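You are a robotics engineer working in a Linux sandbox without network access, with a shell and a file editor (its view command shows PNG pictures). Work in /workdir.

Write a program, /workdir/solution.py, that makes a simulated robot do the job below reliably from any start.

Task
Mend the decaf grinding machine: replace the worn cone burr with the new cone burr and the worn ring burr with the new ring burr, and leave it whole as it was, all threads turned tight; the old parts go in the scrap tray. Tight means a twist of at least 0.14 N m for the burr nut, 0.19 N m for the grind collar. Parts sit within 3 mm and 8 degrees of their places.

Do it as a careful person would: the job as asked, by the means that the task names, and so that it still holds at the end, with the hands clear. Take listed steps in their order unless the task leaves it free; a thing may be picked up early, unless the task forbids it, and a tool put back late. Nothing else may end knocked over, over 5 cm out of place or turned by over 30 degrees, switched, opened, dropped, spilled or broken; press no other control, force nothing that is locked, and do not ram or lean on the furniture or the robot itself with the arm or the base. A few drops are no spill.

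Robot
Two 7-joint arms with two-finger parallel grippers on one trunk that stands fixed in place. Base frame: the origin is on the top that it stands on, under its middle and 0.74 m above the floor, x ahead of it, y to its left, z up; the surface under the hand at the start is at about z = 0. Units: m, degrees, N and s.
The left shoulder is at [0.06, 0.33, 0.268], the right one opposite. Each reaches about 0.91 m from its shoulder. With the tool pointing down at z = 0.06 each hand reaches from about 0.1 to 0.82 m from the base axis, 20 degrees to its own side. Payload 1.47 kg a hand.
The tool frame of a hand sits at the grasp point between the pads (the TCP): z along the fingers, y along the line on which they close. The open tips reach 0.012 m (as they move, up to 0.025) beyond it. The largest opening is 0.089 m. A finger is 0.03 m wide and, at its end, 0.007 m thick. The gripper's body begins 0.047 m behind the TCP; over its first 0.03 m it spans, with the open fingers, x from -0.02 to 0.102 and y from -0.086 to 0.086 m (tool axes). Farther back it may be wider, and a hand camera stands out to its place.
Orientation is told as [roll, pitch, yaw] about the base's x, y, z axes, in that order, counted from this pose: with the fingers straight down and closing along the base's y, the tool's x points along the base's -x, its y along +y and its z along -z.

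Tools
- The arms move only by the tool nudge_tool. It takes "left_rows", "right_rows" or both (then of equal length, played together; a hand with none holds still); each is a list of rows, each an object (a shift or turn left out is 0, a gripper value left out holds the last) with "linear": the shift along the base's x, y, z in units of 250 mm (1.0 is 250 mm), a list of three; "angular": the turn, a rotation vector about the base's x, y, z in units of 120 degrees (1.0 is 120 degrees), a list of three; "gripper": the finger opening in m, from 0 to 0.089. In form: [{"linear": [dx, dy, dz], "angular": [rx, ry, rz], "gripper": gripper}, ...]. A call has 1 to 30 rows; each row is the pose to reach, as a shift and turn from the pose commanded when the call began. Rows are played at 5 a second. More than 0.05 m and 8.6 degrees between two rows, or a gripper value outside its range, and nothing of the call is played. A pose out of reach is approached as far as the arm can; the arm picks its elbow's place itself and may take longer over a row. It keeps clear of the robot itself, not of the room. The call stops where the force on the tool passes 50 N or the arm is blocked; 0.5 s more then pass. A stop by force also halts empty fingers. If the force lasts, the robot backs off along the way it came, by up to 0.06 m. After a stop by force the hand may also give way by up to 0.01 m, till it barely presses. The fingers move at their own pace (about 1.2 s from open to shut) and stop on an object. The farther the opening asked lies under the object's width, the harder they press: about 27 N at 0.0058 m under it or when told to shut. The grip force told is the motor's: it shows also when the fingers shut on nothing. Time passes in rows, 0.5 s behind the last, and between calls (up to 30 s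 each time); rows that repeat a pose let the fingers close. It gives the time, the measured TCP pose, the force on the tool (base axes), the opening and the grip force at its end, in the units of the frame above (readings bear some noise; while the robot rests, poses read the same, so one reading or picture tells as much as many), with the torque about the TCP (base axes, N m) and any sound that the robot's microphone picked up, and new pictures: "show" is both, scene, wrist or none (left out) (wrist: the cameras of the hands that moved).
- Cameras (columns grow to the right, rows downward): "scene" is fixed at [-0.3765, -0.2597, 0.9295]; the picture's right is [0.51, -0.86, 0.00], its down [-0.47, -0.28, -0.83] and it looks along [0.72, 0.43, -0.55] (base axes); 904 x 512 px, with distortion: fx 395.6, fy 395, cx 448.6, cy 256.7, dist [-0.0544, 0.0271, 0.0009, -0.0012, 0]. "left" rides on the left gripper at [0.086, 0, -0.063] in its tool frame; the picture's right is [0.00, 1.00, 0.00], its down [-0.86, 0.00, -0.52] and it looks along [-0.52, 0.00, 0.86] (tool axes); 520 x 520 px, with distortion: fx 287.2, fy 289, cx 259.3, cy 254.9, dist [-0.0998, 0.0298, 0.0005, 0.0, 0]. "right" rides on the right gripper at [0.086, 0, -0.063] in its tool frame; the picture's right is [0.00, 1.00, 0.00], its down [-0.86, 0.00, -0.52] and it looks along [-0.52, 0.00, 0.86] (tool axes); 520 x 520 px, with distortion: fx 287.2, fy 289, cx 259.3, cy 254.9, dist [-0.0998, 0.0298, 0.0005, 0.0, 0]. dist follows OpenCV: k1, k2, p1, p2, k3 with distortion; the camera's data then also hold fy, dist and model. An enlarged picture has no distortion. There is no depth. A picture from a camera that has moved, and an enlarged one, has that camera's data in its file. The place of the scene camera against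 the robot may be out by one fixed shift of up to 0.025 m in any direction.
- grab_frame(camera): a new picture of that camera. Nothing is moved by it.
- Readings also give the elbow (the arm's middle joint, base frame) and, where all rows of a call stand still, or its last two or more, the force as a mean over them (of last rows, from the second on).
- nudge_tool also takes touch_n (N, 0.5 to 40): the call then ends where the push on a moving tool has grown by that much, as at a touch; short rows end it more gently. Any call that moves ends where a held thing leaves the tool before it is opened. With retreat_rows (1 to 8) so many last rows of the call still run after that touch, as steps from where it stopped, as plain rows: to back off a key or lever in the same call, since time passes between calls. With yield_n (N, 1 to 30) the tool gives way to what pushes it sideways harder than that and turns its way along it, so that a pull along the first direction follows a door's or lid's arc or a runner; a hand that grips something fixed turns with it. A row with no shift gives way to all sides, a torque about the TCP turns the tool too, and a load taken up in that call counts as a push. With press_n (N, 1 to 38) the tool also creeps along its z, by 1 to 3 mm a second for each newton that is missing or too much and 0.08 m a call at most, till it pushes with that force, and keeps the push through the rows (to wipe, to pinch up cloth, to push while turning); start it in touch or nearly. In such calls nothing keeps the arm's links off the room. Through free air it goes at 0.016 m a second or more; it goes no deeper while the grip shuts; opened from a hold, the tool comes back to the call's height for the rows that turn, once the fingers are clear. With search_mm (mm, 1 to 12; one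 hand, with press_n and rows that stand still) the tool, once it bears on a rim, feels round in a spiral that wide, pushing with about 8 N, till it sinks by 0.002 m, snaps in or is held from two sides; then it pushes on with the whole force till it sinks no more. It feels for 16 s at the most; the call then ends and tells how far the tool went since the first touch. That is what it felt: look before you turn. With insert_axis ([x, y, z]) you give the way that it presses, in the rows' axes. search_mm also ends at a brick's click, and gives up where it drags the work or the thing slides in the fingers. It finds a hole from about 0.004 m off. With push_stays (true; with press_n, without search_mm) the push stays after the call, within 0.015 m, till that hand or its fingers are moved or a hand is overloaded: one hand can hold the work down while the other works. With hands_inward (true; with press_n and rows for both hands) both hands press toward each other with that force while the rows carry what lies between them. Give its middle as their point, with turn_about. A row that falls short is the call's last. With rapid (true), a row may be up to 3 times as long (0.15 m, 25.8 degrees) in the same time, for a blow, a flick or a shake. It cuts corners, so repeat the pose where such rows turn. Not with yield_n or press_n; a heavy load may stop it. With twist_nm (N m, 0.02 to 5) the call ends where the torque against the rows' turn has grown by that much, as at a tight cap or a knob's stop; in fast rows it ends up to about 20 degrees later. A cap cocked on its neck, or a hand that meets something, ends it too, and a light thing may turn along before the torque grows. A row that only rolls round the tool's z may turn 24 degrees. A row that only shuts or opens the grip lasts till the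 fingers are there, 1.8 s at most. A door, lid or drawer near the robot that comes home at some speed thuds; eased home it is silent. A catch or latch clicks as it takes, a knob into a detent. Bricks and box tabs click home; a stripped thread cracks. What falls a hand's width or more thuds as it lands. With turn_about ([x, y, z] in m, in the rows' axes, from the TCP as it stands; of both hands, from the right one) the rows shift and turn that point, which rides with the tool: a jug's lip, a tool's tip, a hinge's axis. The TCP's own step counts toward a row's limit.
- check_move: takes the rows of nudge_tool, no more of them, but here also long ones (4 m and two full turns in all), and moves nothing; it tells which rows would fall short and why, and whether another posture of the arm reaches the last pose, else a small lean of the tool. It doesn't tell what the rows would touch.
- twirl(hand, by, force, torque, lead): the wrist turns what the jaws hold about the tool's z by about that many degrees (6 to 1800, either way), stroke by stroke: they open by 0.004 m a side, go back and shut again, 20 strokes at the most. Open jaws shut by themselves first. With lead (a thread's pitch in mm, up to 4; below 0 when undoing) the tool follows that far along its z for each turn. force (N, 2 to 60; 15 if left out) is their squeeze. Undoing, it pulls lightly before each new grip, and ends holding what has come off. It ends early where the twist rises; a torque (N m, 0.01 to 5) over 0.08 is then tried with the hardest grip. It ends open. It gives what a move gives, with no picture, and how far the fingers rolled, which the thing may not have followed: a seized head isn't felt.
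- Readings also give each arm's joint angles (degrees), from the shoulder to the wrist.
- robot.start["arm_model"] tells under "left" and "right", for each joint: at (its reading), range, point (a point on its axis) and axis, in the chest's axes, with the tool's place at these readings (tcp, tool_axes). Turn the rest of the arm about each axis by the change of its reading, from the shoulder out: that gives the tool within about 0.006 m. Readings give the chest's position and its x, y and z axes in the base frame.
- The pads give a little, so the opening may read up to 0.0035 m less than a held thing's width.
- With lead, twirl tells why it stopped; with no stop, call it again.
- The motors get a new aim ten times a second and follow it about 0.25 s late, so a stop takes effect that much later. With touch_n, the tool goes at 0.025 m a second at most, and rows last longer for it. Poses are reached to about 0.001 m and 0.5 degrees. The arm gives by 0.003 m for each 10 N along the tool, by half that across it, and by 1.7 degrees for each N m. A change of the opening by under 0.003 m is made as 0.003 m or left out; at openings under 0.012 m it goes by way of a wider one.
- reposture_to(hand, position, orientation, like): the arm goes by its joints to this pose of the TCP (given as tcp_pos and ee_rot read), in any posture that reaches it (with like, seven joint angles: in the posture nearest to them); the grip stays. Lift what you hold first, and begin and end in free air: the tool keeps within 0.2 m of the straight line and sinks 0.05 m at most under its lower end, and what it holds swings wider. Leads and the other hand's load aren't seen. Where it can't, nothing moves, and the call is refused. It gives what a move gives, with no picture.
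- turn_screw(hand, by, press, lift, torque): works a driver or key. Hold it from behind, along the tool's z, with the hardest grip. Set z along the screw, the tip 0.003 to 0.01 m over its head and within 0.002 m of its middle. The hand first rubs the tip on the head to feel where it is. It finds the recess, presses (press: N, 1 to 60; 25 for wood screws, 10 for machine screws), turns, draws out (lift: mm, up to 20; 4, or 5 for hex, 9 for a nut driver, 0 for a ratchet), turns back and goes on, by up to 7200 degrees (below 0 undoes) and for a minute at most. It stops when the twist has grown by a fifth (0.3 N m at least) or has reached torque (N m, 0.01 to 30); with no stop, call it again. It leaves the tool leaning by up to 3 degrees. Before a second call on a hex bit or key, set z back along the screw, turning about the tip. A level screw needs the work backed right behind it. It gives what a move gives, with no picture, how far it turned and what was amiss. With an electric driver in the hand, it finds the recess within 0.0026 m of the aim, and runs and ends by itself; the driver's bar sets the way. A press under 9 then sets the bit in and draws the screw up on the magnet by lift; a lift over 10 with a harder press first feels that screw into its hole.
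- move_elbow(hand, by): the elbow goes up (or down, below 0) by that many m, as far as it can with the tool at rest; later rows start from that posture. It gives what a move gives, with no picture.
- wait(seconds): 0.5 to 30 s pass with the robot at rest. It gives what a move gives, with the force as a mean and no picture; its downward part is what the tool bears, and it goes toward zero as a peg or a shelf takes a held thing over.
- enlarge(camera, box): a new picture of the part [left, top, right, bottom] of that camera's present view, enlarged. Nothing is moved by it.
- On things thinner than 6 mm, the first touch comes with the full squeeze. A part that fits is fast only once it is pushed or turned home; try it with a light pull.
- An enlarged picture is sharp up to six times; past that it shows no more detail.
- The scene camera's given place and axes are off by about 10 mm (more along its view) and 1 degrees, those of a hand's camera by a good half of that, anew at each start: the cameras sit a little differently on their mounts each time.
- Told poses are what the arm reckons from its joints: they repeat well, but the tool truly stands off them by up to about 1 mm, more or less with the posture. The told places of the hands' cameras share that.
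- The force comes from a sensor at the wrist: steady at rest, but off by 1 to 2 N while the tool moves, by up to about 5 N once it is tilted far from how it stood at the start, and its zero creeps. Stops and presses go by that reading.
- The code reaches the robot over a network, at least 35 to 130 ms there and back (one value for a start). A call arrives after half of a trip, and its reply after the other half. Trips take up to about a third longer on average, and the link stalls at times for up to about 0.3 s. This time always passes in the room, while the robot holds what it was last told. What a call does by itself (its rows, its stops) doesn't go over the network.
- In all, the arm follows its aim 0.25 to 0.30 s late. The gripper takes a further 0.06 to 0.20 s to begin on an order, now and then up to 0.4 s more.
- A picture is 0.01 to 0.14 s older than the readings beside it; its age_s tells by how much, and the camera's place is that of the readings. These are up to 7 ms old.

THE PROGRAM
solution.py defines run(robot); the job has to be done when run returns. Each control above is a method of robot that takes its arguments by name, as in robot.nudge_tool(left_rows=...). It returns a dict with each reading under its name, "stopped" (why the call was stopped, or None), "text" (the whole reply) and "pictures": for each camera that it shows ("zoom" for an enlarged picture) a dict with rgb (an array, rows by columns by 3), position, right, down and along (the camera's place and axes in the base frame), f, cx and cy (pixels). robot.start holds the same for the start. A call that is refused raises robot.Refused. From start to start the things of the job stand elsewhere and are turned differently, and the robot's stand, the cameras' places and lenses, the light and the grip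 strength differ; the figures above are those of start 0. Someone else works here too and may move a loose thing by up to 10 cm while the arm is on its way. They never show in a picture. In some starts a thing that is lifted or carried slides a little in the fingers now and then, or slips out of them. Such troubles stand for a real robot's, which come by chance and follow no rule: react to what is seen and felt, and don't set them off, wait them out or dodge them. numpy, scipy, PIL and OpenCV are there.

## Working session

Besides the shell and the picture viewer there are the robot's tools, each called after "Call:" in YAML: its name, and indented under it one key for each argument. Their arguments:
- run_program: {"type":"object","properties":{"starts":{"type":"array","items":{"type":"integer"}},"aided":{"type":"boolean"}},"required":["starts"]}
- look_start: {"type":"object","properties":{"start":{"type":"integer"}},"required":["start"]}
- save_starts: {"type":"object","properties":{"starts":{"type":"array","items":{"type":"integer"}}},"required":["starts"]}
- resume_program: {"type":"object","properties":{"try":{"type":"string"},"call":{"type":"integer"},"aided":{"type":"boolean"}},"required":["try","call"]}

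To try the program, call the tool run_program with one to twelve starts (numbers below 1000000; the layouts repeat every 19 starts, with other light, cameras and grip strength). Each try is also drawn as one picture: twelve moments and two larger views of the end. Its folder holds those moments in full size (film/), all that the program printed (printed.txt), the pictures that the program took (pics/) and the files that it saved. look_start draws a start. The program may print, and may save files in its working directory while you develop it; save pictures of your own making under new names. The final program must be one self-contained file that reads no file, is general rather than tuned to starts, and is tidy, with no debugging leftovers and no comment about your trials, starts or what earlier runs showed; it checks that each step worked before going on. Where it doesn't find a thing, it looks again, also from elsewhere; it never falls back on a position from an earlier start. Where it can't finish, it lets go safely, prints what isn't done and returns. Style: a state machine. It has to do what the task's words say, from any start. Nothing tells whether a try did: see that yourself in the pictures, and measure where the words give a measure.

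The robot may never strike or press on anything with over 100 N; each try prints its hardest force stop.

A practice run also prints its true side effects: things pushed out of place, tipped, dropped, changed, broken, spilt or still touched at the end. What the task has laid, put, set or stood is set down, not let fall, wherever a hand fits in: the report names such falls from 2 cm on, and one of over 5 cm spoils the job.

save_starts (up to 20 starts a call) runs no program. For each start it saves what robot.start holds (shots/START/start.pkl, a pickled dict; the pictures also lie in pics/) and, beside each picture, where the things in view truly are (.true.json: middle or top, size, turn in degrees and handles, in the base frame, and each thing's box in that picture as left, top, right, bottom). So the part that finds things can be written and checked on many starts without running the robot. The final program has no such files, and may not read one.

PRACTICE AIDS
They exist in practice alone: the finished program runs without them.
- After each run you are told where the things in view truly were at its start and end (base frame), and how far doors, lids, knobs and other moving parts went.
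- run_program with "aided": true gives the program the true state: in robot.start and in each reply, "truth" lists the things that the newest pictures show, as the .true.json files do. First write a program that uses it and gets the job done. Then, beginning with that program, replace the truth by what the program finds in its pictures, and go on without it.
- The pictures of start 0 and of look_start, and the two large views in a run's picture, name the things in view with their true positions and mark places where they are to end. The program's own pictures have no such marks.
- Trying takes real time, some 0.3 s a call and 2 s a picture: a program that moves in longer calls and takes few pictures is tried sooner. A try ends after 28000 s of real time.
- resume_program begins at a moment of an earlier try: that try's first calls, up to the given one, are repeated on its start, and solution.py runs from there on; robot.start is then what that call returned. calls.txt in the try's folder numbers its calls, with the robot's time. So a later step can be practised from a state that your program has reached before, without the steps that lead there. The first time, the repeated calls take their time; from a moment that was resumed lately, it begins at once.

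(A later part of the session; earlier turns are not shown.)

```bash
cd /workdir; ls; wc -l src/*.py; cat src/a_parts.py src/b_vision.py
```

```text
dev
pics
runs
shots
solution.py
src
start0
tmp
  121 src/a_parts.py
  250 src/b_vision.py
  174 src/c_arm.py
  525 src/d_job.py
 1070 total
"""Mend the decaf grinder: put in the new cone burr and ring burr, and scrap the worn ones.

A state machine moves one part at a time, between the machine, the table and the trays. All places
are measured with the hand cameras, looking straight down, and every step is checked by sight or
by feel before the next one begins. Lengths are in m, angles in degrees.
"""
from collections import Counter
from dataclasses import dataclass

import cv2
import numpy as np
from scipy.optimize import least_squares
from scipy.spatial.transform import Rotation

# ------------------------------------------------------------------------------ robot and parts

SHOULDER = {'left': np.array([0.06, 0.33]), 'right': np.array([0.06, -0.33])}
SIDE = {'left': 1, 'right': -1}
CAMERA_OUT, CAMERA_UP = 0.086, 0.063    # the hand camera's place, from the TCP
TRAVEL_Z = 0.25                         # TCP height at which a held part clears the open machine
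TRAY_SIZE, TRAY_FLOOR = (0.11, 0.15), 0.006
SWING = 140                             # how far the wrist rolls to either side of its middle
SHAFT_TOP, SEAT_RIM = (0.00305, 0.174), (0.0272, 0.150)     # circles of the bare machine: radius, z


class Failure(Exception):
    """The job can't go on."""


class Hindered(Exception):
    """A move was stopped that should have been free."""


class Dropped(Exception):
    """The part is no longer in the fingers."""


@dataclass
class Part:
    name: str
    height: float           # from its foot to its top
    width: float            # between the pads
    radius: float           # of its widest place
    hold: float             # height of the TCP over its foot when it is gripped
    seat: float             # height of its foot when it is home in the machine
    entry: float            # height of its foot where it is stopped if it is off the axis
    rims: tuple             # circles seen from above, as (radius, height over its foot)
    probe: float            # finger opening at which the tips land on its top
    pitch: float = 0.0      # of its thread, for one turn
    start: float = 0.0      # height of its foot at the start of the thread
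    tight: float = 0.0      # N m
    place: str = 'machine'  # or 'loose', 'hand', 'scrap'
    xy: np.ndarray = None   # where it was last seen outside the machine
    foot: float = None      # height of its foot now

    def __post_init__(self):
        self.foot = self.seat if self.place == 'machine' else TRAY_FLOOR

    @property
    def opening(self):
        return min(self.width + 0.024, 0.089)

    def pattern(self, foot):
        return [(radius, foot + height) for radius, height in self.rims]


def make_parts():
    ring = dict(height=0.022, width=0.048, radius=0.024, hold=0.035, seat=0.140, entry=0.150,
                rims=((0.0234, 0.022), (0.0186, 0.021)), probe=0.036)
    cone = dict(height=0.024, width=0.020, radius=0.0155, hold=0.0415, seat=0.140, entry=0.174,
                rims=((0.0102, 0.024), (0.0047, 0.024)), probe=0.013)
    parts = [
        Part('hopper', height=0.079, width=0.060, radius=0.030, hold=0.039, seat=0.167, entry=0.179,
             rims=((0.0301, 0.064), (0.0074, 0.079)), probe=0.0),
        Part('grind collar', height=0.036, width=0.063, radius=0.0315, hold=0.029, seat=0.143, entry=0.156,
             rims=((0.0205, 0.036), (0.0297, 0.030)), probe=0.044, pitch=0.002, start=0.1495, tight=0.19),
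        Part('burr nut', height=0.015, width=0.020, radius=0.0105, hold=0.027, seat=0.164, entry=0.175,
             rims=((0.0071, 0.015), (0.0104, 0.010)), probe=0.0, pitch=0.00125, start=0.1716, tight=0.14),
        Part('worn ring burr', **ring), Part('worn cone burr', **cone),
        Part('new ring burr', **ring, place='loose'), Part('new cone burr', **cone, place='loose')]
    return {part.name: part for part in parts}


# The steps in their order: the part, the hand that moves it, and where it goes.
STEPS = (('hopper', 'right', 'loose'), ('grind collar', 'right', 'loose'),
         ('worn ring burr', 'right', 'scrap'), ('burr nut', 'right', 'loose'),
         ('worn cone burr', 'right', 'scrap'), ('new cone burr', 'left', 'machine'),
         ('burr nut', 'right', 'machine'), ('new ring burr', 'left', 'machine'),
         ('grind collar', 'right', 'machine'), ('hopper', 'right', 'machine'))


def at(xy, z):
    return np.array([xy[0], xy[1], z], float)


def distance(a, b):
    return float(np.hypot(a[0] - b[0], a[1] - b[1]))


def hand_axes(yaw):
    """Rows: the level directions toward the camera's side of the hand, and of the closing line."""
    c, s = np.cos(np.radians(yaw)), np.sin(np.radians(yaw))
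    return np.array([[-c, -s], [-s, c]])


def tip_reach(opening):
    """How far the finger tips stand beyond the TCP."""
    return np.interp(opening, [0.02, 0.035, 0.048, 0.06, 0.075, 0.089],
                     [0.025, 0.0242, 0.0232, 0.021, 0.0172, 0.0122])


def circle(count):
    angles = np.linspace(0, 2 * np.pi, count, endpoint=False)
    return np.stack([np.cos(angles), np.sin(angles)], -1)


def grid(centre, half, cell):
    steps = np.arange(-round(half / cell), round(half / cell) + 1) * cell
    return np.stack(np.meshgrid(centre[0] + steps, centre[1] + steps, indexing='ij'), -1)


# ------------------------------------------------------------------------------ pictures

class View:
    """A hand camera's picture, with the camera's place corrected for how it sits on its mount."""

    def __init__(self, picture, mount, white=(0.0, 0.0)):
        self.picture, self.white = picture, np.asarray(white)
        axes = np.array([picture['right'], picture['down'], picture['along']], float).T
        self.position = np.array(picture['position']) + axes @ mount[:3]
        self.axes = axes @ Rotation.from_rotvec(mount[3:]).as_matrix()
        self.focal = np.array([picture['f'], picture.get('fy', picture['f'])])
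        self.middle = np.array([picture['cx'], picture['cy']])
        self.lens = picture.get('dist', (0.0, 0.0))

    def project(self, points):
        local = (np.asarray(points) - self.position) @ self.axes
        ray = local[..., :2] / np.maximum(local[..., 2:], 1e-3)
        r2 = np.minimum((ray ** 2).sum(-1, keepdims=True), 3.0)
        return self.middle + self.focal * ray * (1 + self.lens[0] * r2 + self.lens[1] * r2 ** 2)

    def pixels(self, xy, z):
        return self.project(np.concatenate([xy, np.full(xy.shape[:-1] + (1,), z)], -1))

    def ground(self, pixels, z):
        """Where the rays through these pixels of an enlarged picture meet the level z."""
        rays = np.c_[(pixels - self.middle) / self.focal, np.ones(len(pixels))] @ self.axes.T
        return self.position[:2] + rays[:, :2] * (z - self.position[2]) / rays[:, 2:]

    def covers(self, xy, z):
        size = self.picture['rgb'].shape[1::-1]
        pixels = self.pixels(xy, z)
        return ((pixels > 1) & (pixels < np.array(size) - 2)).all(-1)

    def colours(self, pixels):
        pixels = pixels.astype('f4')
        return cv2.remap(self.picture['rgb'].astype('f4'), pixels[..., 0], pixels[..., 1],
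                         cv2.INTER_LINEAR, borderMode=cv2.BORDER_REPLICATE)

    def sample(self, xy, z):
        """The colours at a grid of points on the level z."""
        return self.colours(self.pixels(xy, z))

    def tint(self, xy, z):
        """Redness and blueness at a grid of points, counted from the table's green."""
        level = np.log(cv2.GaussianBlur(self.sample(xy, z), (0, 0), 0.8) + 4)
        return level[..., 0] - level[..., 1] - self.white[0], level[..., 2] - level[..., 1] - self.white[1]


def is_table(red, blue):
    return np.hypot(red, blue) < 0.08


def is_red(red, blue):
    return (red > 0.75) & (blue > -0.25)


def is_blue(red, blue):
    return (red < 0.06) & (blue - red > 0.3)


def is_brown(red, blue):
    return (red > 0.3) & (red < 0.8) & (blue < 0.08) & (blue > -0.45)


def rim_scores(view, radius, z, points):
    """For each point of a grid, the share of the circle round it that runs along an edge."""
    cell = points[1, 0, 0] - points[0, 0, 0]
    image = cv2.GaussianBlur(view.sample(points, z), (0, 0), 1.0)
    gx, gy = cv2.Sobel(image, -1, 0, 1) / 8, cv2.Sobel(image, -1, 1, 0) / 8
    energy = (gx ** 2 + gy ** 2).sum(-1) + (6000 * cell) ** 2
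    reach = int(radius / cell) + 3
    i, j = np.mgrid[-reach:reach + 1, -reach:reach + 1]
    weight = np.exp(-0.5 * ((np.hypot(i, j) - radius / cell) / 0.8) ** 2)
    kernel = weight / weight.sum() * np.exp(2j * np.arctan2(j, i))
    return sum(cv2.filter2D(field.sum(-1) / energy, -1, part.astype('f4'), borderType=cv2.BORDER_CONSTANT)
               for field, part in ((gx ** 2 - gy ** 2, kernel.real), (2 * gx * gy, kernel.imag)))


@dataclass
class Rim:
    xy: np.ndarray
    z: float
    radius: float
    quality: float          # share of the circle on which an edge was found
    pixels: np.ndarray


def fit_rim(view, radius, z, xy, band):
    """Fits a level circle to the edges that lie within about `band` of a first guess."""
    spokes = circle(120)
    offsets = np.arange(-0.002, 0.002, 0.00004)
    for width in (band, 0.75 * band, 0.0003):
        profiles = view.sample(xy + spokes[:, None] * (radius + offsets)[:, None], z)
        profiles = cv2.GaussianBlur(profiles, (0, 0), sigmaX=2.5, sigmaY=0.3)
        slope = np.linalg.norm(np.gradient(profiles, axis=1), axis=-1)
        peaks = (slope >= np.roll(slope, 1, 1)) & (slope >= np.roll(slope, -1, 1))
        nearest = (np.sqrt(slope) * peaks * np.exp(-0.5 * (offsets / width) ** 2)).argmax(1)
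        edges = xy + spokes * (radius + offsets[nearest])[:, None]
        fit = least_squares(lambda p: (np.linalg.norm(edges - p[:2], axis=1) - p[2]) * 1000, [*xy, radius],
                            loss='cauchy', f_scale=0.1, x_scale=1e-3)
        xy, radius = fit.x[:2], fit.x[2]
    good = np.abs(fit.fun) < 0.15
    return Rim(xy, z, radius, good.mean(), view.pixels(edges[good], z))


def find_rim(view, patterns, near, reach, avoid=(), least=0.45, band=0.0004):
    """Looks within reach of a place for the best of some patterns, and fits its first circle.

    A pattern is a set of level circles on one axis, each as (radius, z). The discs in avoid,
    each as (xy, radius), are left out. Gives None where no pattern scores enough.
    """
    points = grid(near, reach + np.max(patterns, axis=(0, 1))[0] + 0.003, 0.0005 if reach > 0.015 else 0.00025)
    inside = np.linalg.norm(points - near, axis=-1) <= reach
    for xy, radius in avoid:
        inside &= np.linalg.norm(points - xy, axis=-1) > radius
    scores = np.array([np.mean([rim_scores(view, radius, z, points) for radius, z in pattern], axis=0) * inside
                       for pattern in patterns])
    k, i, j = np.unravel_index(scores.argmax(), scores.shape)
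    rim = fit_rim(view, *patterns[k][0], points[i, j], band) if scores.max() > least else None
    if rim: rim.score = scores.max()
    return rim


def blobs(mask, points):
    """The points of each connected patch of a mask over a grid."""
    count, labels = cv2.connectedComponents(mask.astype('u1'))
    return [points[labels == k] for k in range(1, count)]


def find_lid(view, z):
    """The middle of the round brown lid in a wide picture, or None."""
    cell = 0.002
    points = grid(view.position, 0.36, cell)
    found = []
    for blob in blobs(is_brown(*view.tint(points, z)) & view.covers(points, z), points):
        xy, radius = blob.mean(0), cell * np.sqrt(len(blob) / np.pi)
        roundness = (np.linalg.norm(blob - xy, axis=1) < radius).mean()
        if 0.025 < radius < 0.037 and roundness > 0.88:
            found.append((roundness, xy))
    return max(found, key=lambda item: item[0])[1] if found else None


@dataclass
class Tray:
    xy: np.ndarray
    along: np.ndarray       # direction of its long side

    def contains(self, xy, margin=0.0):
        offset = np.asarray(xy) - self.xy
        across = np.array([-self.along[1], self.along[0]])
        return ((np.abs(offset @ across) < TRAY_SIZE[0] / 2 + margin)
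                & (np.abs(offset @ self.along) < TRAY_SIZE[1] / 2 + margin))


def find_tray(view, is_colour, z):
    """The tray of that colour, with its rim at the level z, or None."""
    cell = 0.002
    points = grid(view.position, 0.4, cell)
    for blob in blobs(is_colour(*view.tint(points, z)) & view.covers(points, z), points):
        if len(blob) * cell ** 2 < 0.55 * np.prod(TRAY_SIZE):
            continue
        corners = cv2.boxPoints(cv2.minAreaRect((blob * 1000).astype('f4'))) / 1000
        sides = sorted((corners[1] - corners[0], corners[2] - corners[1]), key=np.linalg.norm)
        if np.allclose(np.linalg.norm(sides, axis=1), TRAY_SIZE, rtol=0.1, atol=0):
            return Tray(corners.mean(0), sides[1] / np.linalg.norm(sides[1]))
    return None


def solve_mount(sightings, z, radius):
    """The camera's shift and turn on its mount that brings all sightings of one level circle together.

    Gives them with the circle's middle, and by how much each sighting misses it.
    """
    def misses(p):
        return [np.linalg.norm(View(picture, p[:6]).ground(rim.pixels, z) - p[6:8], axis=1) - p[8]
                for picture, rim in sightings]

    def residuals(p):
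        return np.r_[np.concatenate(misses(p)) * 1000, p[:3] / 0.01, p[3:6] / 0.015, (p[8] - radius) / 0.0001]

    guess = np.r_[np.zeros(6), np.mean([rim.xy for _, rim in sightings], axis=0), radius]
    p = least_squares(residuals, guess, x_scale=1e-3).x
    return p[:6], p[6:8], [float(np.sqrt(np.mean(miss ** 2))) for miss in misses(p)]


class TableMap:
    """Where the table has been seen bare, where the trays stand, and the room that is left to a hand."""

    CELL = 0.004
    POINTS = np.stack(np.meshgrid(np.arange(-0.12, 0.64, CELL), np.arange(-0.8, 0.8, CELL), indexing='ij'), -1)
    BODY = np.array([(x, y) for x in np.linspace(-0.03, 0.105, 7) for y in np.linspace(-0.086, 0.086, 7)])

    def __init__(self):
        self.bare = np.zeros(self.POINTS.shape[:2], bool)
        self.trays = {}

    @staticmethod
    def fingers(opening):
        return np.array([(x, y) for x in (-0.015, 0.015) for y in np.linspace(-1, 1, 9) * (opening / 2 + 0.014)])

    def disc(self, xy, radius):
        return np.linalg.norm(self.POINTS - xy, axis=-1) < radius

    def add(self, view, renew=None):
        """Takes in a wide picture. What it shows within the disc `renew` replaces what was known."""
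        covered = view.covers(self.POINTS, 0.0)
        seen = is_table(*view.tint(self.POINTS, 0.0)) & covered
        if renew:
            self.bare &= ~(self.disc(*renew) & covered)
        self.bare |= cv2.morphologyEx(seen.astype('u1'), cv2.MORPH_OPEN, np.ones((3, 3))) > 0
        found = {name: find_tray(view, is_colour, z)
                 for name, is_colour, z in (('scrap', is_red, 0.024), ('spares', is_blue, 0.014))}
        found = {name: tray for name, tray in found.items() if tray}
        self.trays.update(found)
        return found

    @property
    def front(self):
        """How far ahead the table goes."""
        return self.POINTS[self.bare.sum(1) > 40, 0, 0].max()

    def signed_distance(self, free):
        free = np.pad(cv2.morphologyEx(free.astype('u1'), cv2.MORPH_CLOSE, np.ones((3, 3))), 1)
        inside, outside = (cv2.distanceTransform(mask, cv2.DIST_L2, 5) for mask in (free, 1 - free))
        return (inside - outside)[1:-1, 1:-1] * self.CELL

    def fields(self, own, others):
        """Distances to what is in the way of a part on the table, of the fingers, and of the hand's body."""
        floor = self.bare | self.disc(own.xy, own.radius + 0.03) if own.place == "loose" and own.xy is not None else self.bare.copy()
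        fingers = floor.copy()
        for tray in self.trays.values():
            floor &= ~tray.contains(self.POINTS)
            fingers |= tray.contains(self.POINTS, 0.02)
        body = fingers.copy()
        for part in others:
            taken = self.disc(part.xy, part.radius)
            floor &= ~taken
            fingers &= ~taken
            body = body | self.disc(part.xy, part.radius + 0.02) if part.height < 0.05 else body & ~taken
        return [self.signed_distance(free) for free in (floor, fingers, body)]

    def lookup(self, field, xy):
        index = np.rint((xy - self.POINTS[0, 0]) / self.CELL).astype(int)
        return field[np.clip(index[..., 0], 0, field.shape[0] - 1), np.clip(index[..., 1], 0, field.shape[1] - 1)]

    def room(self, field, outline, xy, yaw):
        """The least distance in a field under an outline of the hand, for one place or many."""
        return self.lookup(field, np.asarray(xy)[..., None, :] + outline @ hand_axes(yaw)).min(-1)
```

```bash
cd /workdir; cat src/c_arm.py; cat dev/mk.py
```

```text
# ------------------------------------------------------------------------------ arms

class Arm:
    """One arm with its hand and camera. It keeps count of the pose that was last commanded."""

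    def __init__(self, robot, side):
        self.robot, self.side = robot, side
        self.mount, self.white, self.lens = np.zeros(6), None, None
        self.holding = False
        self.held_gap = 0.0
        self.reading = robot.start
        self.sync()

    def read(self, name):
        return np.array(self.reading[f'{self.side}_{name}'], float)

    @property
    def position(self):
        return self.read('tcp_pos')

    @property
    def gap(self):
        return float(self.read('finger_gap'))

    @property
    def force(self):
        return self.read('ft_force')

    @property
    def yaw(self):
        return self.angles[2]

    def middle_yaw(self, xy):
        """The yaw at which the last joint stands in the middle of its range, the camera facing outward."""
        offset = np.asarray(xy)[..., :2] - SHOULDER[self.side]
        return np.degrees(np.arctan2(offset[..., 1], offset[..., 0])) + 180 * SIDE[self.side]

    def reach_margin(self, xy, z, yaw=None):
        """How far a place lies inside the space in which the hand works well, fingers down."""
        def from_shoulders(points):
            return [np.linalg.norm(points - SHOULDER[self.side] * [1, k], axis=-1) for k in (1, -1)]

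        own, other = from_shoulders(xy)
        margins = [own - 0.2, other - 0.2, np.sqrt(0.7 ** 2 - z ** 2) - own, xy[..., 0] - 0.08]
        if yaw is not None:
            margins += [away - 0.15 for away in from_shoulders(xy + 0.1 * hand_axes(yaw)[0])]
        return np.minimum.reduce(margins)

    def sync(self):
        """Takes the measured pose as the commanded one, with the yaw counted on through full turns."""
        self.aim, self.angles = self.position, self.read('ee_rot')
        guess = self.middle_yaw(self.aim) + SIDE[self.side] * self.read('joint angles')[6]
        self.angles[2] += 360 * round((guess - self.angles[2]) / 360)

    def call(self, name, **arguments):
        self.reading = getattr(self.robot, name)(**arguments)
        if self.holding and (self.gap < self.held_gap - 0.007 or 'left the tool' in (self.reading['stopped'] or '')):
            self.holding = False
            self.sync()
            raise Dropped
        return self.reading['stopped']

    def rows(self, poses):
        """Poses (x, y, z, roll, pitch, yaw) as rows that count from the commanded pose."""
        turns = (Rotation.from_euler('xyz', poses[:, 3:], degrees=True)
                 * Rotation.from_euler('xyz', self.angles, degrees=True).inv()).as_rotvec(degrees=True)
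        for pose, turn in zip(poses, turns):
            if abs(pose[5] - self.yaw - turn[2]) > 180:
                turn *= 1 - 360 / np.linalg.norm(turn)
        return [{'linear': list((pose[:3] - self.aim) / 0.25), 'angular': list(turn / 120)}
                for pose, turn in zip(poses, turns)]

    def reaches(self, xy, z, yaw, over):
        """Whether the hand can cross to a place at the height `over` and come to the height z there."""
        begin, end = np.r_[at(self.aim, over), 0, 0, self.yaw], np.r_[at(xy, over), 0, 0, yaw]
        poses = np.r_[np.linspace(begin, end, 5), [np.r_[at(xy, z), 0, 0, yaw]]]
        if abs(yaw - self.yaw) > 300:
            poses[:, 5] = np.clip(poses[:, 5], self.yaw - 300, self.yaw + 300)
        return 'every row is in reach' in self.robot.check_move(**{f'{self.side}_rows': self.rows(poses)})['text']

    def play(self, poses, grip=None, **options):
        """Goes through poses. Gives why it stopped short, or None."""
        while len(poses):
            count = min(30, int(np.sum(np.abs(poses[:, 5] - self.yaw) < 300)))
            batch, poses = poses[:count], poses[count:]
            rows = [row if grip is None else {**row, 'gripper': grip} for row in self.rows(batch)]
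            stopped = self.call('nudge_tool', **{f'{self.side}_rows': rows}, **options)
            self.aim, self.angles = batch[-1, :3].copy(), batch[-1, 3:].copy()
            if not stopped and 'out of reach' in self.reading['text']:
                stopped = 'out of reach'
            if stopped:
                self.sync()
                return stopped
        return None

    def move(self, position=None, yaw=None, grip=None, step=0.04, turn=8.0, rest=0, pitch=0.0, **options):
        """Goes along a straight line, gently when it holds something, and rests there for some rows."""
        begin = np.r_[self.aim, self.angles]
        end = np.r_[self.aim if position is None else position, 0.0, pitch, self.yaw if yaw is None else yaw]
        step = min(step, 0.025) if self.holding else step
        count = int(max(1, np.ceil(np.linalg.norm((end - begin)[:3]) / step),
                        np.ceil(np.linalg.norm((end - begin)[3:]) / turn)))
        shares = np.r_[0.3, np.ones(count), 0.3] if self.holding and count > 1 else np.ones(count)
        shares = np.r_[np.cumsum(shares) / shares.sum(), np.ones(rest)]
        return self.play(begin + np.outer(shares, end - begin), grip, **options)

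    def go(self, position=None, yaw=None, **options):
        """A move through free air, which nothing may stop."""
        stopped = self.move(position, yaw, **options)
        if stopped:
            raise Hindered(f'the {self.side} hand was stopped on its way: {stopped}')

    def travel(self, xy, z, yaw, over, grip=None):
        """Rises to the height `over`, crosses to a place and comes to the height z there."""
        if self.aim[2] < over - 0.003:
            self.go(at(self.aim, over))
        self.go(at(xy, max(z, over)), yaw, grip=grip)
        if z < over:
            self.go(at(xy, z))

    def feel(self, z, push=3.0, step=0.001):
        """Goes straight up or down toward z until it meets something. Tells whether it did."""
        stopped = self.move(at(self.aim, z), step=step, touch_n=push)
        if stopped and 'as much as was asked' not in stopped:
            raise Hindered(f'the {self.side} hand was stopped: {stopped}')
        return bool(stopped)

    def set_fingers(self, opening):
        self.play(np.array([np.r_[self.aim, self.angles]] * 2), opening)

    def shut(self):
        self.set_fingers(0.0)
        self.held_gap = self.gap

    def release(self, opening):
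        self.holding = False
        self.set_fingers(opening)

    def is_fast(self):
        """Tries what the fingers hold with a light pull, and tells whether it stays down."""
        rest = at(self.aim, self.position[2])
        self.go(rest + [0, 0, 0.002], rest=2)
        fast = self.position[2] - rest[2] < 0.0008
        self.go(rest)
        return fast

    def look(self):
        """A wide picture. The first one also shows how this camera renders the table's green."""
        picture = self.robot.grab_frame(camera=self.side)['pictures'][self.side]
        if self.white is None:
            self.lens = {key: picture[key] for key in ('f', 'cx', 'cy', 'dist')}
            view = View(picture, self.mount)
            red, blue = view.tint(TableMap.POINTS, 0.0)
            green = view.covers(TableMap.POINTS, 0.0) & (red + blue < -0.12) & (np.abs(red - blue) < 0.25)
            self.white = np.median(red[green]), np.median(blue[green])
        return View(picture, self.mount, self.white)

    def zoom(self, centre, radius):
        """An enlarged picture of a level disc."""
        axes = Rotation.from_euler('xyz', self.read('ee_rot'), degrees=True).as_matrix() * [-1, 1, -1]
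        camera = dict(position=self.position + axes @ [CAMERA_OUT, 0, -CAMERA_UP], right=axes[:, 1],
                      down=axes @ [-0.856, 0, -0.517], along=axes @ [-0.517, 0, 0.856], **self.lens)
        pixels = View(camera, self.mount).pixels(centre[:2] + radius * circle(16), centre[2])
        half = np.clip(np.ptp(pixels, axis=0).max() / 2, 44, 259)
        middle = np.clip((pixels.min(0) + pixels.max(0)) / 2, half, 520 - half)
        box = [int(edge) for edge in np.r_[middle - half, middle + half]]
        return View(self.robot.enlarge(camera=self.side, box=box)['pictures']['zoom'], self.mount, self.white)

    def under_camera(self, xy, yaw, inward=0.012):
        """The TCP's place from which the camera looks straight down just beside xy."""
        correction = self.mount[:3] @ [[0, 1], [-0.856, 0], [-0.517, 0]]
        return xy - ([CAMERA_OUT - inward, 0] + correction) @ hand_axes(yaw)


import sys,glob,base64,os
os.chdir('/workdir')
src=''.join(open(f).read() for f in sorted(glob.glob('src/*.py')))
if sys.argv[1:]!=['final']:
    src+=open('dev/probe.py').read()
    for a in sys.argv[1:]:
        if a.endswith('.z'):
            _,n,st=os.path.basename(a)[:-2].split('_',2)
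            src+=f"\nRESUME=({int(n)},{st!r},{base64.b64encode(open(a,'rb').read()).decode()!r})\n"
        else: src+='\n'+open(a).read()
open('solution.py','w').write(src); compile(src,'s','exec'); print('lines',src.count('\n'))
```

```bash
cd /workdir; cat src/d_job.py
```

```text
# ------------------------------------------------------------------------------ the job

class Job:
    """The state machine. Each state is a method that gives the next state, or None at the end."""

    def __init__(self, robot):
        self.robot = robot
        self.arms = {side: Arm(robot, side) for side in SIDE}
        self.parts = make_parts()
        self.map = TableMap()
        self.steps = list(STEPS)
        self.axis = None                    # of the machine's shaft
        self.arm = self.part = self.goal = None
        self.hold = self.offset = 0.0       # how the part sits in the hand: under the TCP, and beside it
        self.first_seen = None              # where the camera saw it in the hand at the grasp
        self.tries = Counter()
        self.trouble = None

    def run(self):
        state = self.survey
        while state:
            try:
                state = state()
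            except Dropped:
                state = self.recover
            except (Hindered, self.robot.Refused) as error:
                self.tries['move'] += 1
                state = self.back_off if self.tries['move'] <= 4 and not self.trouble else self.fail(error)
            except Failure as error:
                state = self.fail(error)

    def fail(self, error):
        state = None if self.trouble else self.give_up
        self.trouble = self.trouble or str(error)
        return state

    def count(self, what, limit):
        """Counts a try within the present step, and ends the job when there have been too many."""
        self.tries[what] += 1
        if self.tries[what] > limit:
            raise Failure(f'could not {what}' + (f' the {self.part.name}' if self.part else ''))

    # -------------------------------------------------------------------------- places

    def fitted(self, name):
        return self.parts[name].place == 'machine'

    @property
    def clear_z(self):
        """The height at which the hand may cross the table."""
        return 0.31 if self.fitted('hopper') else TRAVEL_Z

    def stand_by(self, arm):
        arm.travel([0.26, 0.52 * SIDE[arm.side]], 0.42, 180 * SIDE[arm.side], self.clear_z)

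    def other_parts(self):
        return [part for part in self.parts.values()
                if part is not self.part and part.place in ('loose', 'scrap') and part.xy is not None]

    def look_margin(self, xy, yaw, inward=0.012):
        """How well the hand can stand to look down on a place: within reach, and over the table."""
        place = self.arm.under_camera(xy, yaw, inward)
        ahead = place[..., 0] + (self.map.BODY @ hand_axes(yaw))[:, 0].max()
        return np.minimum(self.arm.reach_margin(place, self.clear_z, yaw), self.map.front + 0.03 - ahead)

    def yaws(self, xy):
        return self.arm.middle_yaw(xy) + np.linspace(-SWING, SWING, 21)

    def look_yaws(self, xy, wish, inward=0.012):
        """Yaws for looking down on a place: the good ones first, and of those the nearest to a wish."""
        return sorted(self.yaws(xy),
                      key=lambda yaw: 1e-5 * abs(yaw - wish) - min(self.look_margin(xy, yaw, inward), 0.01))

    def grip_yaw(self, xy):
        """A yaw at which the fingers and the hand have room at a place on the table or in a tray."""
        arm, table = self.arm, self.map
        _, fingers, body = table.fields(self.part, self.other_parts())

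        def score(yaw):
            room = min(table.room(body, table.BODY, xy, yaw), arm.reach_margin(xy, 0.0, yaw) + 0.02,
                       table.room(fingers, table.fingers(self.part.opening), xy, yaw))
            return min(room, 0.02) + 0.3 * min(self.look_margin(xy, yaw), 0.01) - 1e-5 * abs(yaw - arm.yaw)

        for yaw in sorted(self.yaws(xy), key=score, reverse=True):
            if arm.reaches(xy, self.part.hold, yaw, self.clear_z):
                return yaw
        raise Failure(f'the {arm.side} hand does not reach the place of the {self.part.name}')

    def parking_room(self, places, yaw, fields):
        table, (floor, fingers, body) = self.map, fields
        return np.minimum.reduce([table.lookup(floor, places) - self.part.radius - 0.015,
                                  table.room(floor, table.fingers(self.part.opening), places, yaw),
                                  table.room(body, table.BODY, places, yaw),
                                  self.arm.reach_margin(places, TRAVEL_Z, yaw) + 0.02,
                                  self.look_margin(places, yaw) + 0.02])

    def choose_parking(self):
        """A bare place on the table, and a yaw, that leave room for the fingers and the hand."""
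        arm = self.arm
        fields = self.map.fields(self.part, self.other_parts())
        places = self.map.POINTS[::2, ::2].reshape(-1, 2)
        places = places[(self.map.lookup(fields[0], places) > self.part.radius + 0.015)
                        & (arm.reach_margin(places, TRAVEL_Z) > 0.01)]
        best = (-1.0, None, None)
        for yaw in SIDE[arm.side] * np.arange(0, 450, 15.0):
            room = self.parking_room(places, yaw, fields)
            score = np.minimum(room, 0.025) + 0.01 * room
            score[np.abs(yaw - arm.middle_yaw(places)) > SWING] = -1.0
            if len(places) and score.max() > best[0]:
                best = (score.max(), places[score.argmax()], yaw)
        if best[0] < 0:
            raise Failure(f'no room on the table for the {self.part.name}')
        return best[1:]

    def search_places(self, xy):
        """That place, and then places all over the table that the arm reaches, the nearest first."""
        places = np.array([(x, y) for x in (0.15, 0.3) for y in np.linspace(-0.6, 0.6, 9)])
        places = sorted(places[self.arm.reach_margin(places, self.clear_z) > -0.04], key=lambda p: distance(p, xy))
        return [np.asarray(xy)] + places

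    # -------------------------------------------------------------------------- looking

    def hover(self, xy, wish, inward=0.012, low=False):
        """Brings the camera over a place, or as near to it as the arm reaches."""
        arm, table = self.arm, self.map
        home = np.array([0.28, 0.1 * SIDE[arm.side]])
        for yaw in self.look_yaws(xy, wish, inward):
            place, z = arm.under_camera(xy, yaw, inward), self.clear_z
            while arm.reach_margin(place, z) < -0.01:
                place = place + 0.05 * (home - place)
            if low and abs(yaw - wish) < 20 and not self.fitted('hopper'):
                _, fingers, _ = table.fields(self.part, self.other_parts())
                z = 0.15 if table.room(fingers, table.fingers(0.089), place, yaw) > 0.01 else z
            if arm.reaches(place, z, yaw, self.clear_z):
                return arm.travel(place, z, yaw, self.clear_z)
        raise Hindered(f'the {arm.side} hand found no way to look')

    def calibrate(self, arm):
        """Finds how the hand's camera sits on its mount, from views of the lid all round."""
        radius, z = self.parts['hopper'].pattern(self.parts['hopper'].seat)[0]
        sizes = [[(radius * scale, z)] for scale in np.arange(0.9, 1.12, 0.015)]
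        pictures, sightings, misses = [], [], []
        for turn, high, aside in ((-110, 1, 0), (-110, 0, 0), (-40, 0, 0.02), (-20, 1, -0.035),
                                  (20, 1, 0.035), (40, 0, -0.02), (110, 0, 0), (110, 1, 0)):
            yaw = arm.middle_yaw(self.axis) + turn
            place = arm.under_camera(self.axis, yaw, 0.02) + aside * hand_axes(yaw)[1]
            ceiling = np.sqrt(max(0.7 ** 2 - distance(place, SHOULDER[arm.side]) ** 2, 0))
            arm.move(at(place, np.clip(ceiling, 0.32, 0.46 if high else 0.32)), yaw, rest=1)
            view = arm.zoom(at(self.axis, z), 0.046)
            pictures.append(view.picture)
            rim = find_rim(view, sizes, self.axis, 0.022, band=0.001)
            if rim and rim.quality > 0.4:
                sightings.append((view.picture, rim))
                arm.mount, self.axis, misses = solve_mount(sightings, z, radius)
        for _ in range(2):
            rims = [find_rim(View(picture, arm.mount), [[(radius, z)]], self.axis, 0.003, band=0.001)
                    for picture in pictures]
            sightings = [(picture, rim) for picture, rim in zip(pictures, rims) if rim and rim.quality > 0.45]
            if len(sightings) < 7:
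                return False
            arm.mount, self.axis, misses = solve_mount(sightings, z, radius)
        return max(misses) < 0.001

    def machine_pattern(self):
        """The circles that the machine shows from above, as far as it is built."""
        hopper, collar, nut = (self.parts[name] for name in ('hopper', 'grind collar', 'burr nut'))
        if self.fitted('hopper'):
            return hopper.pattern(hopper.foot)
        return [nut.pattern(nut.foot)[0] if self.fitted('burr nut') else SHAFT_TOP,
                collar.pattern(collar.foot)[0] if self.fitted('grind collar') else SEAT_RIM]

    def sight_machine(self, wish):
        """Measures the machine's axis with the working hand. Looks farther afield if it has been moved."""
        pattern = self.machine_pattern()
        z = pattern[0][1]
        for place in self.search_places(self.axis):
            self.hover(self.axis, wish)
            view = self.arm.zoom(at(self.axis, z), 0.04)
            for circles in (pattern, pattern[::-1]):
                rim = find_rim(view, [circles], self.axis, 0.01)
                if rim and rim.quality > 0.6:
                    self.axis = rim.xy
                    return
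            self.hover(place, wish, 0.07)
            rim = find_rim(self.arm.look(), [pattern], place, 0.15)
            if rim:
                self.axis = rim.xy
                self.map.bare &= ~self.map.disc(self.axis, 0.11)
                self.map.add(self.arm.look())
        raise Failure('the grinder was not found')

    def sight_part(self, wish):
        """Measures where a loose part stands, and on what. Tells whether it is there."""
        part = self.part
        self.hover(part.xy, wish, low=True)
        view = self.arm.zoom(at(part.xy, part.foot + part.rims[0][1]), part.radius + 0.016)
        around = part.xy + (part.radius + np.array([0.008, 0.01, 0.012]))[:, None, None] * circle(60)
        tint = view.tint(around, 0.0)
        part.foot = TRAY_FLOOR if (is_blue(*tint) | is_red(*tint)).mean() > 0.6 else 0.0
        rim = find_rim(view, [part.pattern(part.foot)], part.xy, 0.01)
        if not rim or rim.quality < 0.55:
            return False
        part.xy = rim.xy
        return True

    def seen_in_hand(self):
        """The height of the TCP over the held part's foot as the camera sees it, or None."""
        arm, part = self.arm, self.part
        (radius, height), ahead = part.rims[0], hand_axes(arm.yaw)[0]
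        top = arm.position[2] - part.hold + height
        xy = arm.position[:2] + self.offset * ahead
        view = arm.zoom(at(xy, top - 0.008), part.radius + 0.02)
        slides = np.arange(-0.003, height - part.hold + tip_reach(part.width) - 0.002, 0.0015)
        rim = find_rim(view, [[(radius, top - slide)] for slide in slides], xy, 0.008, least=0.35)
        if not rim:
            return None
        camera = view.position
        z = camera[2] - (camera[2] - rim.z) * ((camera[:2] - xy) @ ahead) / ((camera[:2] - rim.xy) @ ahead)
        return arm.position[2] - z + height

    def sight_held(self):
        """Measures whether the part has slid in the fingers. Tells whether it was seen."""
        seen = self.seen_in_hand()
        if seen is None or self.first_seen is None:
            return False
        if abs(seen - self.first_seen) > 0.001 + 0.05 * self.part.radius:
            self.hold, self.first_seen = self.hold + seen - self.first_seen, seen
        return True

    # -------------------------------------------------------------------------- threads

    def centre(self):
        """Lets the hand go to where the gripped part has drawn it, so that it doesn't push the machine."""
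        arm = self.arm
        closing = hand_axes(arm.yaw)[1]
        self.axis = self.axis + closing * (closing @ (arm.position[:2] - self.axis))
        if abs(closing @ arm.force[:2]) > 4:
            arm.go(at(arm.position, arm.aim[2]), rest=1)

    def regrip(self, turn):
        """Takes a new grip on a part in the machine, with the wrist that far from its middle."""
        arm, part = self.arm, self.part
        arm.release(part.width + 0.012)
        arm.go(at(self.axis, part.foot + part.hold), arm.middle_yaw(self.axis) + turn, turn=22, rest=1)
        self.hold, self.offset = part.hold, 0.0
        arm.shut()
        if abs(arm.gap - part.width) > 0.006:
            raise Failure(f'lost the grip on the {part.name}')
        self.centre()

    def stroke(self, angle, turn=22, **options):
        """Turns the gripped part along its thread; above 0 undoes. Tells whether the twist stopped it."""
        arm, part = self.arm, self.part
        foot = float(np.clip(part.foot + part.pitch * angle / 360, part.seat, part.start + 0.001))
        yaw = arm.yaw
        stopped = arm.move(arm.aim + [0, 0, foot - part.foot], yaw + angle, turn=turn, **options)
        part.foot += (foot - part.foot) * (arm.yaw - yaw) / angle
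        if stopped and 'torque grew' not in stopped:
            raise Failure(f'the {part.name} would not turn: {stopped}')
        return bool(stopped)

    # -------------------------------------------------------------------------- states

    def survey(self):
        """Finds the grinder and the trays, calibrates both cameras and maps the bare table."""
        self.count('find the grinder', 3)
        self.axis = None
        pictures = {}
        for arm in self.arms.values():
            self.stand_by(arm)
            pictures[arm] = [arm.look().picture]
        hopper = self.parts['hopper']
        for arm in self.arms.values():
            side = SIDE[arm.side]
            for k, place in enumerate(([0.28, 0.17 * side], [0.26, -0.02 * side], [0.2, 0.3 * side])):
                if k and self.axis is not None:
                    break
                arm.go(at(place, 0.48), 180 * side)
                view = arm.look()
                pictures[arm].append(view.picture)
                if self.axis is None:
                    self.axis = find_lid(view, hopper.seat + hopper.rims[0][1])
            if self.axis is None or not self.calibrate(arm):
                arm.mount = np.zeros(6)
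                self.stand_by(arm)
                return self.survey
            pictures[arm].append(arm.look().picture)
            self.stand_by(arm)
        for arm, taken in pictures.items():
            for picture in reversed(taken):
                self.map.add(View(picture, arm.mount, arm.white))
        return self.next_step

    def next_step(self):
        if not self.steps:
            return self.finish
        name, side, self.goal = self.steps[0]
        if self.arm and self.arm.side != side:
            self.stand_by(self.arm)
        self.part, self.arm = self.parts[name], self.arms[side]
        self.tries.clear()
        return self.search if self.part.place == 'loose' and self.part.xy is None else self.grasp

    def step_done(self):
        self.steps.pop(0)
        return self.next_step

    def search(self):
        """Looks for a loose part: where it should be first, and then all over the table."""
        arm, part = self.arm, self.part
        self.count('find', 5)
        if part.xy is None:
            spares = self.map.trays.get('spares')
            part.xy = spares.xy if spares else np.array([0.3, 0.33])
        avoid = [(other.xy, other.radius) for other in self.other_parts()]
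        for place in self.search_places(part.xy):
            self.hover(place, arm.yaw, 0.07)
            self.map.add(arm.look())
            view = arm.zoom(at(place, 0.03), 0.13)
            rim = find_rim(view, [part.pattern(0.0), part.pattern(TRAY_FLOOR)], place, 0.115, avoid)
            if rim:
                part.xy = rim.xy
                if self.sight_part(self.grip_yaw(part.xy)):
                    return self.grasp
                avoid.append((rim.xy, 0.01))
        raise Failure(f'the {part.name} was not found')

    def grasp(self):
        """Looks at the part from above, comes down round it and shuts the fingers."""
        arm, part = self.arm, self.part
        self.count('grasp', 8)
        fitted = part.place == 'machine'
        if fitted:
            yaw = arm.middle_yaw(self.axis) - SWING if part.pitch else self.look_yaws(self.axis, arm.yaw)[0]
            self.sight_machine(yaw)
        else:
            yaw = self.grip_yaw(part.xy)
            if not self.sight_part(yaw):
                return self.search
        xy = self.axis if fitted else part.xy
        arm.go(at(xy, arm.aim[2]), yaw, grip=part.opening)
        arm.go(at(xy, part.foot + part.height + tip_reach(part.opening) + 0.01), rest=1)
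        if not arm.feel(part.foot + part.hold, push=4, step=0.004):
            arm.shut()
            self.hold = arm.position[2] - part.foot
            self.offset = float(hand_axes(yaw)[0] @ (xy - arm.position[:2]))
            self.first_seen = self.seen_in_hand()
            seen = self.first_seen is None or abs(self.first_seen - self.hold) < 0.004
            if abs(arm.gap - part.width) < 0.004 and seen:
                return self.loosen if fitted else self.lift
            arm.release(part.opening)
        arm.go(at(arm.aim, self.clear_z))
        return self.grasp

    def loosen(self):
        """Unscrews the gripped part, stroke by stroke, until it gives to a light pull."""
        arm, part = self.arm, self.part
        self.centre()
        while part.pitch and (part.foot < part.start - 1.5 * part.pitch or arm.is_fast()):
            self.count('unscrew', 14)
            if arm.yaw > arm.middle_yaw(self.axis):
                self.regrip(-SWING)
            self.stroke(2 * SWING)
        if part.pitch:
            self.first_seen = self.seen_in_hand()
        arm.holding = True
        if arm.feel(part.entry + self.hold + 0.003, push=5, step=0.002):
            self.count('free', 4)
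            arm.go(at(arm.aim, part.foot + self.hold))
            self.regrip(-SWING)
            if part.pitch:
                self.stroke(2 * SWING)
            return self.loosen
        return self.lift

    def lift(self):
        arm, part = self.arm, self.part
        arm.holding, part.place = True, 'hand'
        arm.go(at(arm.aim, TRAVEL_Z))
        self.sight_held()
        return self.insert if self.goal == 'machine' else self.set_down

    def set_down(self):
        """Stands the held part in the scrap tray or on a bare place of the table."""
        arm, part = self.arm, self.part
        self.count('set down', 8)
        xy, yaw, foot = self.scrap_place() if self.goal == 'scrap' else self.parking_place()
        arm.travel(xy, foot + self.hold + 0.03, yaw, TRAVEL_Z)
        self.sight_held()
        if not arm.feel(foot + self.hold + 0.004, step=0.003):
            arm.feel(foot + part.hold - 0.008, push=2)
        arm.release(part.width + 0.014)
        part.place, part.xy, part.foot = 'loose', arm.position[:2], foot
        arm.go(at(arm.aim, TRAVEL_Z))
        if self.goal == 'machine':
            return self.grasp
        if not self.sight_part(yaw):
            return self.search
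        part.place = self.goal
        return self.step_done

    def parking_place(self):
        """A place on the table for the held part, seen to be bare just now."""
        while True:
            xy, yaw = self.choose_parking()
            self.hover(xy, yaw, 0.05)
            self.map.add(self.arm.look(), renew=(xy, self.part.radius + 0.02))
            if not self.arm.reaches(xy, self.hold, yaw, TRAVEL_Z):
                self.map.bare &= ~self.map.disc(xy, 0.01)
            elif self.parking_room(xy, yaw, self.map.fields(self.part, self.other_parts())) > -0.004:
                return xy, yaw, 0.0
            self.count('set down', 8)

    def scrap_place(self):
        """A free place in the scrap tray, which is looked for anew."""
        last = self.map.trays.get('scrap')
        for place in self.search_places(last.xy if last else [0.3, -0.3]):
            self.hover(place, self.arm.yaw, 0.07)
            tray = self.map.add(self.arm.look()).get('scrap')
            if tray:
                ends = [tray.xy + side * (0.05 - self.part.radius) * tray.along for side in (1, -1)]
                xy = max(ends, key=lambda end: min([1.0] + [distance(end, p.xy) for p in self.other_parts()]))
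                return xy, self.grip_yaw(xy), TRAY_FLOOR
        raise Failure('the scrap tray was not found')

    def insert(self):
        """Lowers the held part into the machine by feel, trying to each side of the axis if it is stopped."""
        arm, part = self.arm, self.part
        self.count('insert', 6)
        yaw = arm.middle_yaw(self.axis) + SWING if part.pitch else self.look_yaws(self.axis, arm.yaw)[0]
        self.sight_machine(yaw)
        arm.go(at(self.axis, arm.aim[2]), yaw)
        target = part.start or part.seat
        aside = (0.0009 if self.tries['insert'] % 2 else 0.0018) * circle(6)[[0, 3, 1, 4, 2, 5]]
        for nudge in np.r_[[(0, 0)], aside]:
            xy = self.axis + (nudge - [self.offset, 0]) @ hand_axes(yaw)
            if not nudge.any():
                arm.go(at(xy, part.entry + self.hold + 0.02))
                self.sight_held()
            arm.go(at(xy, part.entry + self.hold + 0.003), rest=2)
            arm.feel(target + part.hold - 0.004)
            part.foot = arm.position[2] - self.hold
            if part.foot < target + 0.4 * min(part.entry - target, 0.01):
                return self.screw if part.pitch else self.let_go
            arm.go(at(arm.aim, part.entry + self.hold + 0.003))
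        arm.go(at(arm.aim, TRAVEL_Z))
        return self.insert if self.tries['insert'] % 2 else self.set_down

    def screw(self):
        """Starts the thread, runs the part down it and tightens it."""
        arm, part = self.arm, self.part
        arm.go(arm.position - [0, 0, 0.0005])
        self.stroke(-2 * SWING, turn=12)
        arm.is_fast()
        arm.holding, part.place = False, 'machine'
        while part.foot > part.seat + 1.3 * part.pitch:
            self.regrip(SWING)
            self.stroke(-2 * SWING)
        stops = 0
        while stops < 2:
            self.count('tighten', 14)
            self.regrip(90)
            stops = stops + 1 if self.stroke(-170, turn=6, twist_nm=part.tight + 0.08) else 0
        return self.let_go

    def let_go(self):
        """Opens the hand and feels whether the part's top is as low as it is when the part is home."""
        arm, part = self.arm, self.part
        arm.release(part.opening)
        part.place = 'machine'
        top = part.height + tip_reach(part.probe)
        arm.go(at(self.axis, max(part.foot, part.seat) + top + 0.008))
        arm.set_fingers(part.probe)
        touched = arm.feel(part.seat + top - 0.005)
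        foot = arm.position[2] - top
        arm.go(at(arm.aim, self.clear_z))
        part.foot = part.seat
        if touched and foot < part.seat + 0.001:
            return self.step_done
        part.foot = max(foot, part.seat)
        return self.grasp

    def recover(self):
        """The part has left the fingers. Looks for it in the machine, and then on the table."""
        arm, part = self.arm, self.part
        self.count('keep hold of', 5)
        part.place, part.xy = 'loose', arm.position[:2]
        arm.release(part.opening)
        arm.go(at(arm.aim, max(arm.aim[2], 0.31)))
        arm.look()
        if distance(part.xy, self.axis) < 0.05:
            part.place = 'machine'
            self.hover(self.axis, arm.yaw)
            view = arm.zoom(at(self.axis, 0.17), 0.05)
            levels = np.arange(part.seat, part.entry + 0.002, 0.003)
            rim = find_rim(view, [part.pattern(foot) for foot in levels], self.axis, 0.003, least=0.55)
            if rim and rim.quality > 0.6:
                part.foot = part.start or part.seat
                return self.grasp
            part.place = 'loose'
        return self.search

    def back_off(self):
        """A move was hindered. Goes up into free air and takes up the step again."""
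        arm = self.arm
        if not arm:
            return self.survey
        if arm.holding:
            return self.lift
        arm.release(self.part.opening)
        arm.go(at(arm.aim, self.clear_z))
        return self.next_step if self.part.xy is None and self.part.place == 'loose' else self.grasp

    def finish(self):
        for arm in self.arms.values():
            self.stand_by(arm)
        print('The grinder has its new burrs and is whole again.')

    def give_up(self):
        print('Not done:', self.trouble)
        self.arm and self.arm.look()


def run(robot):
    Job(robot).run()
```

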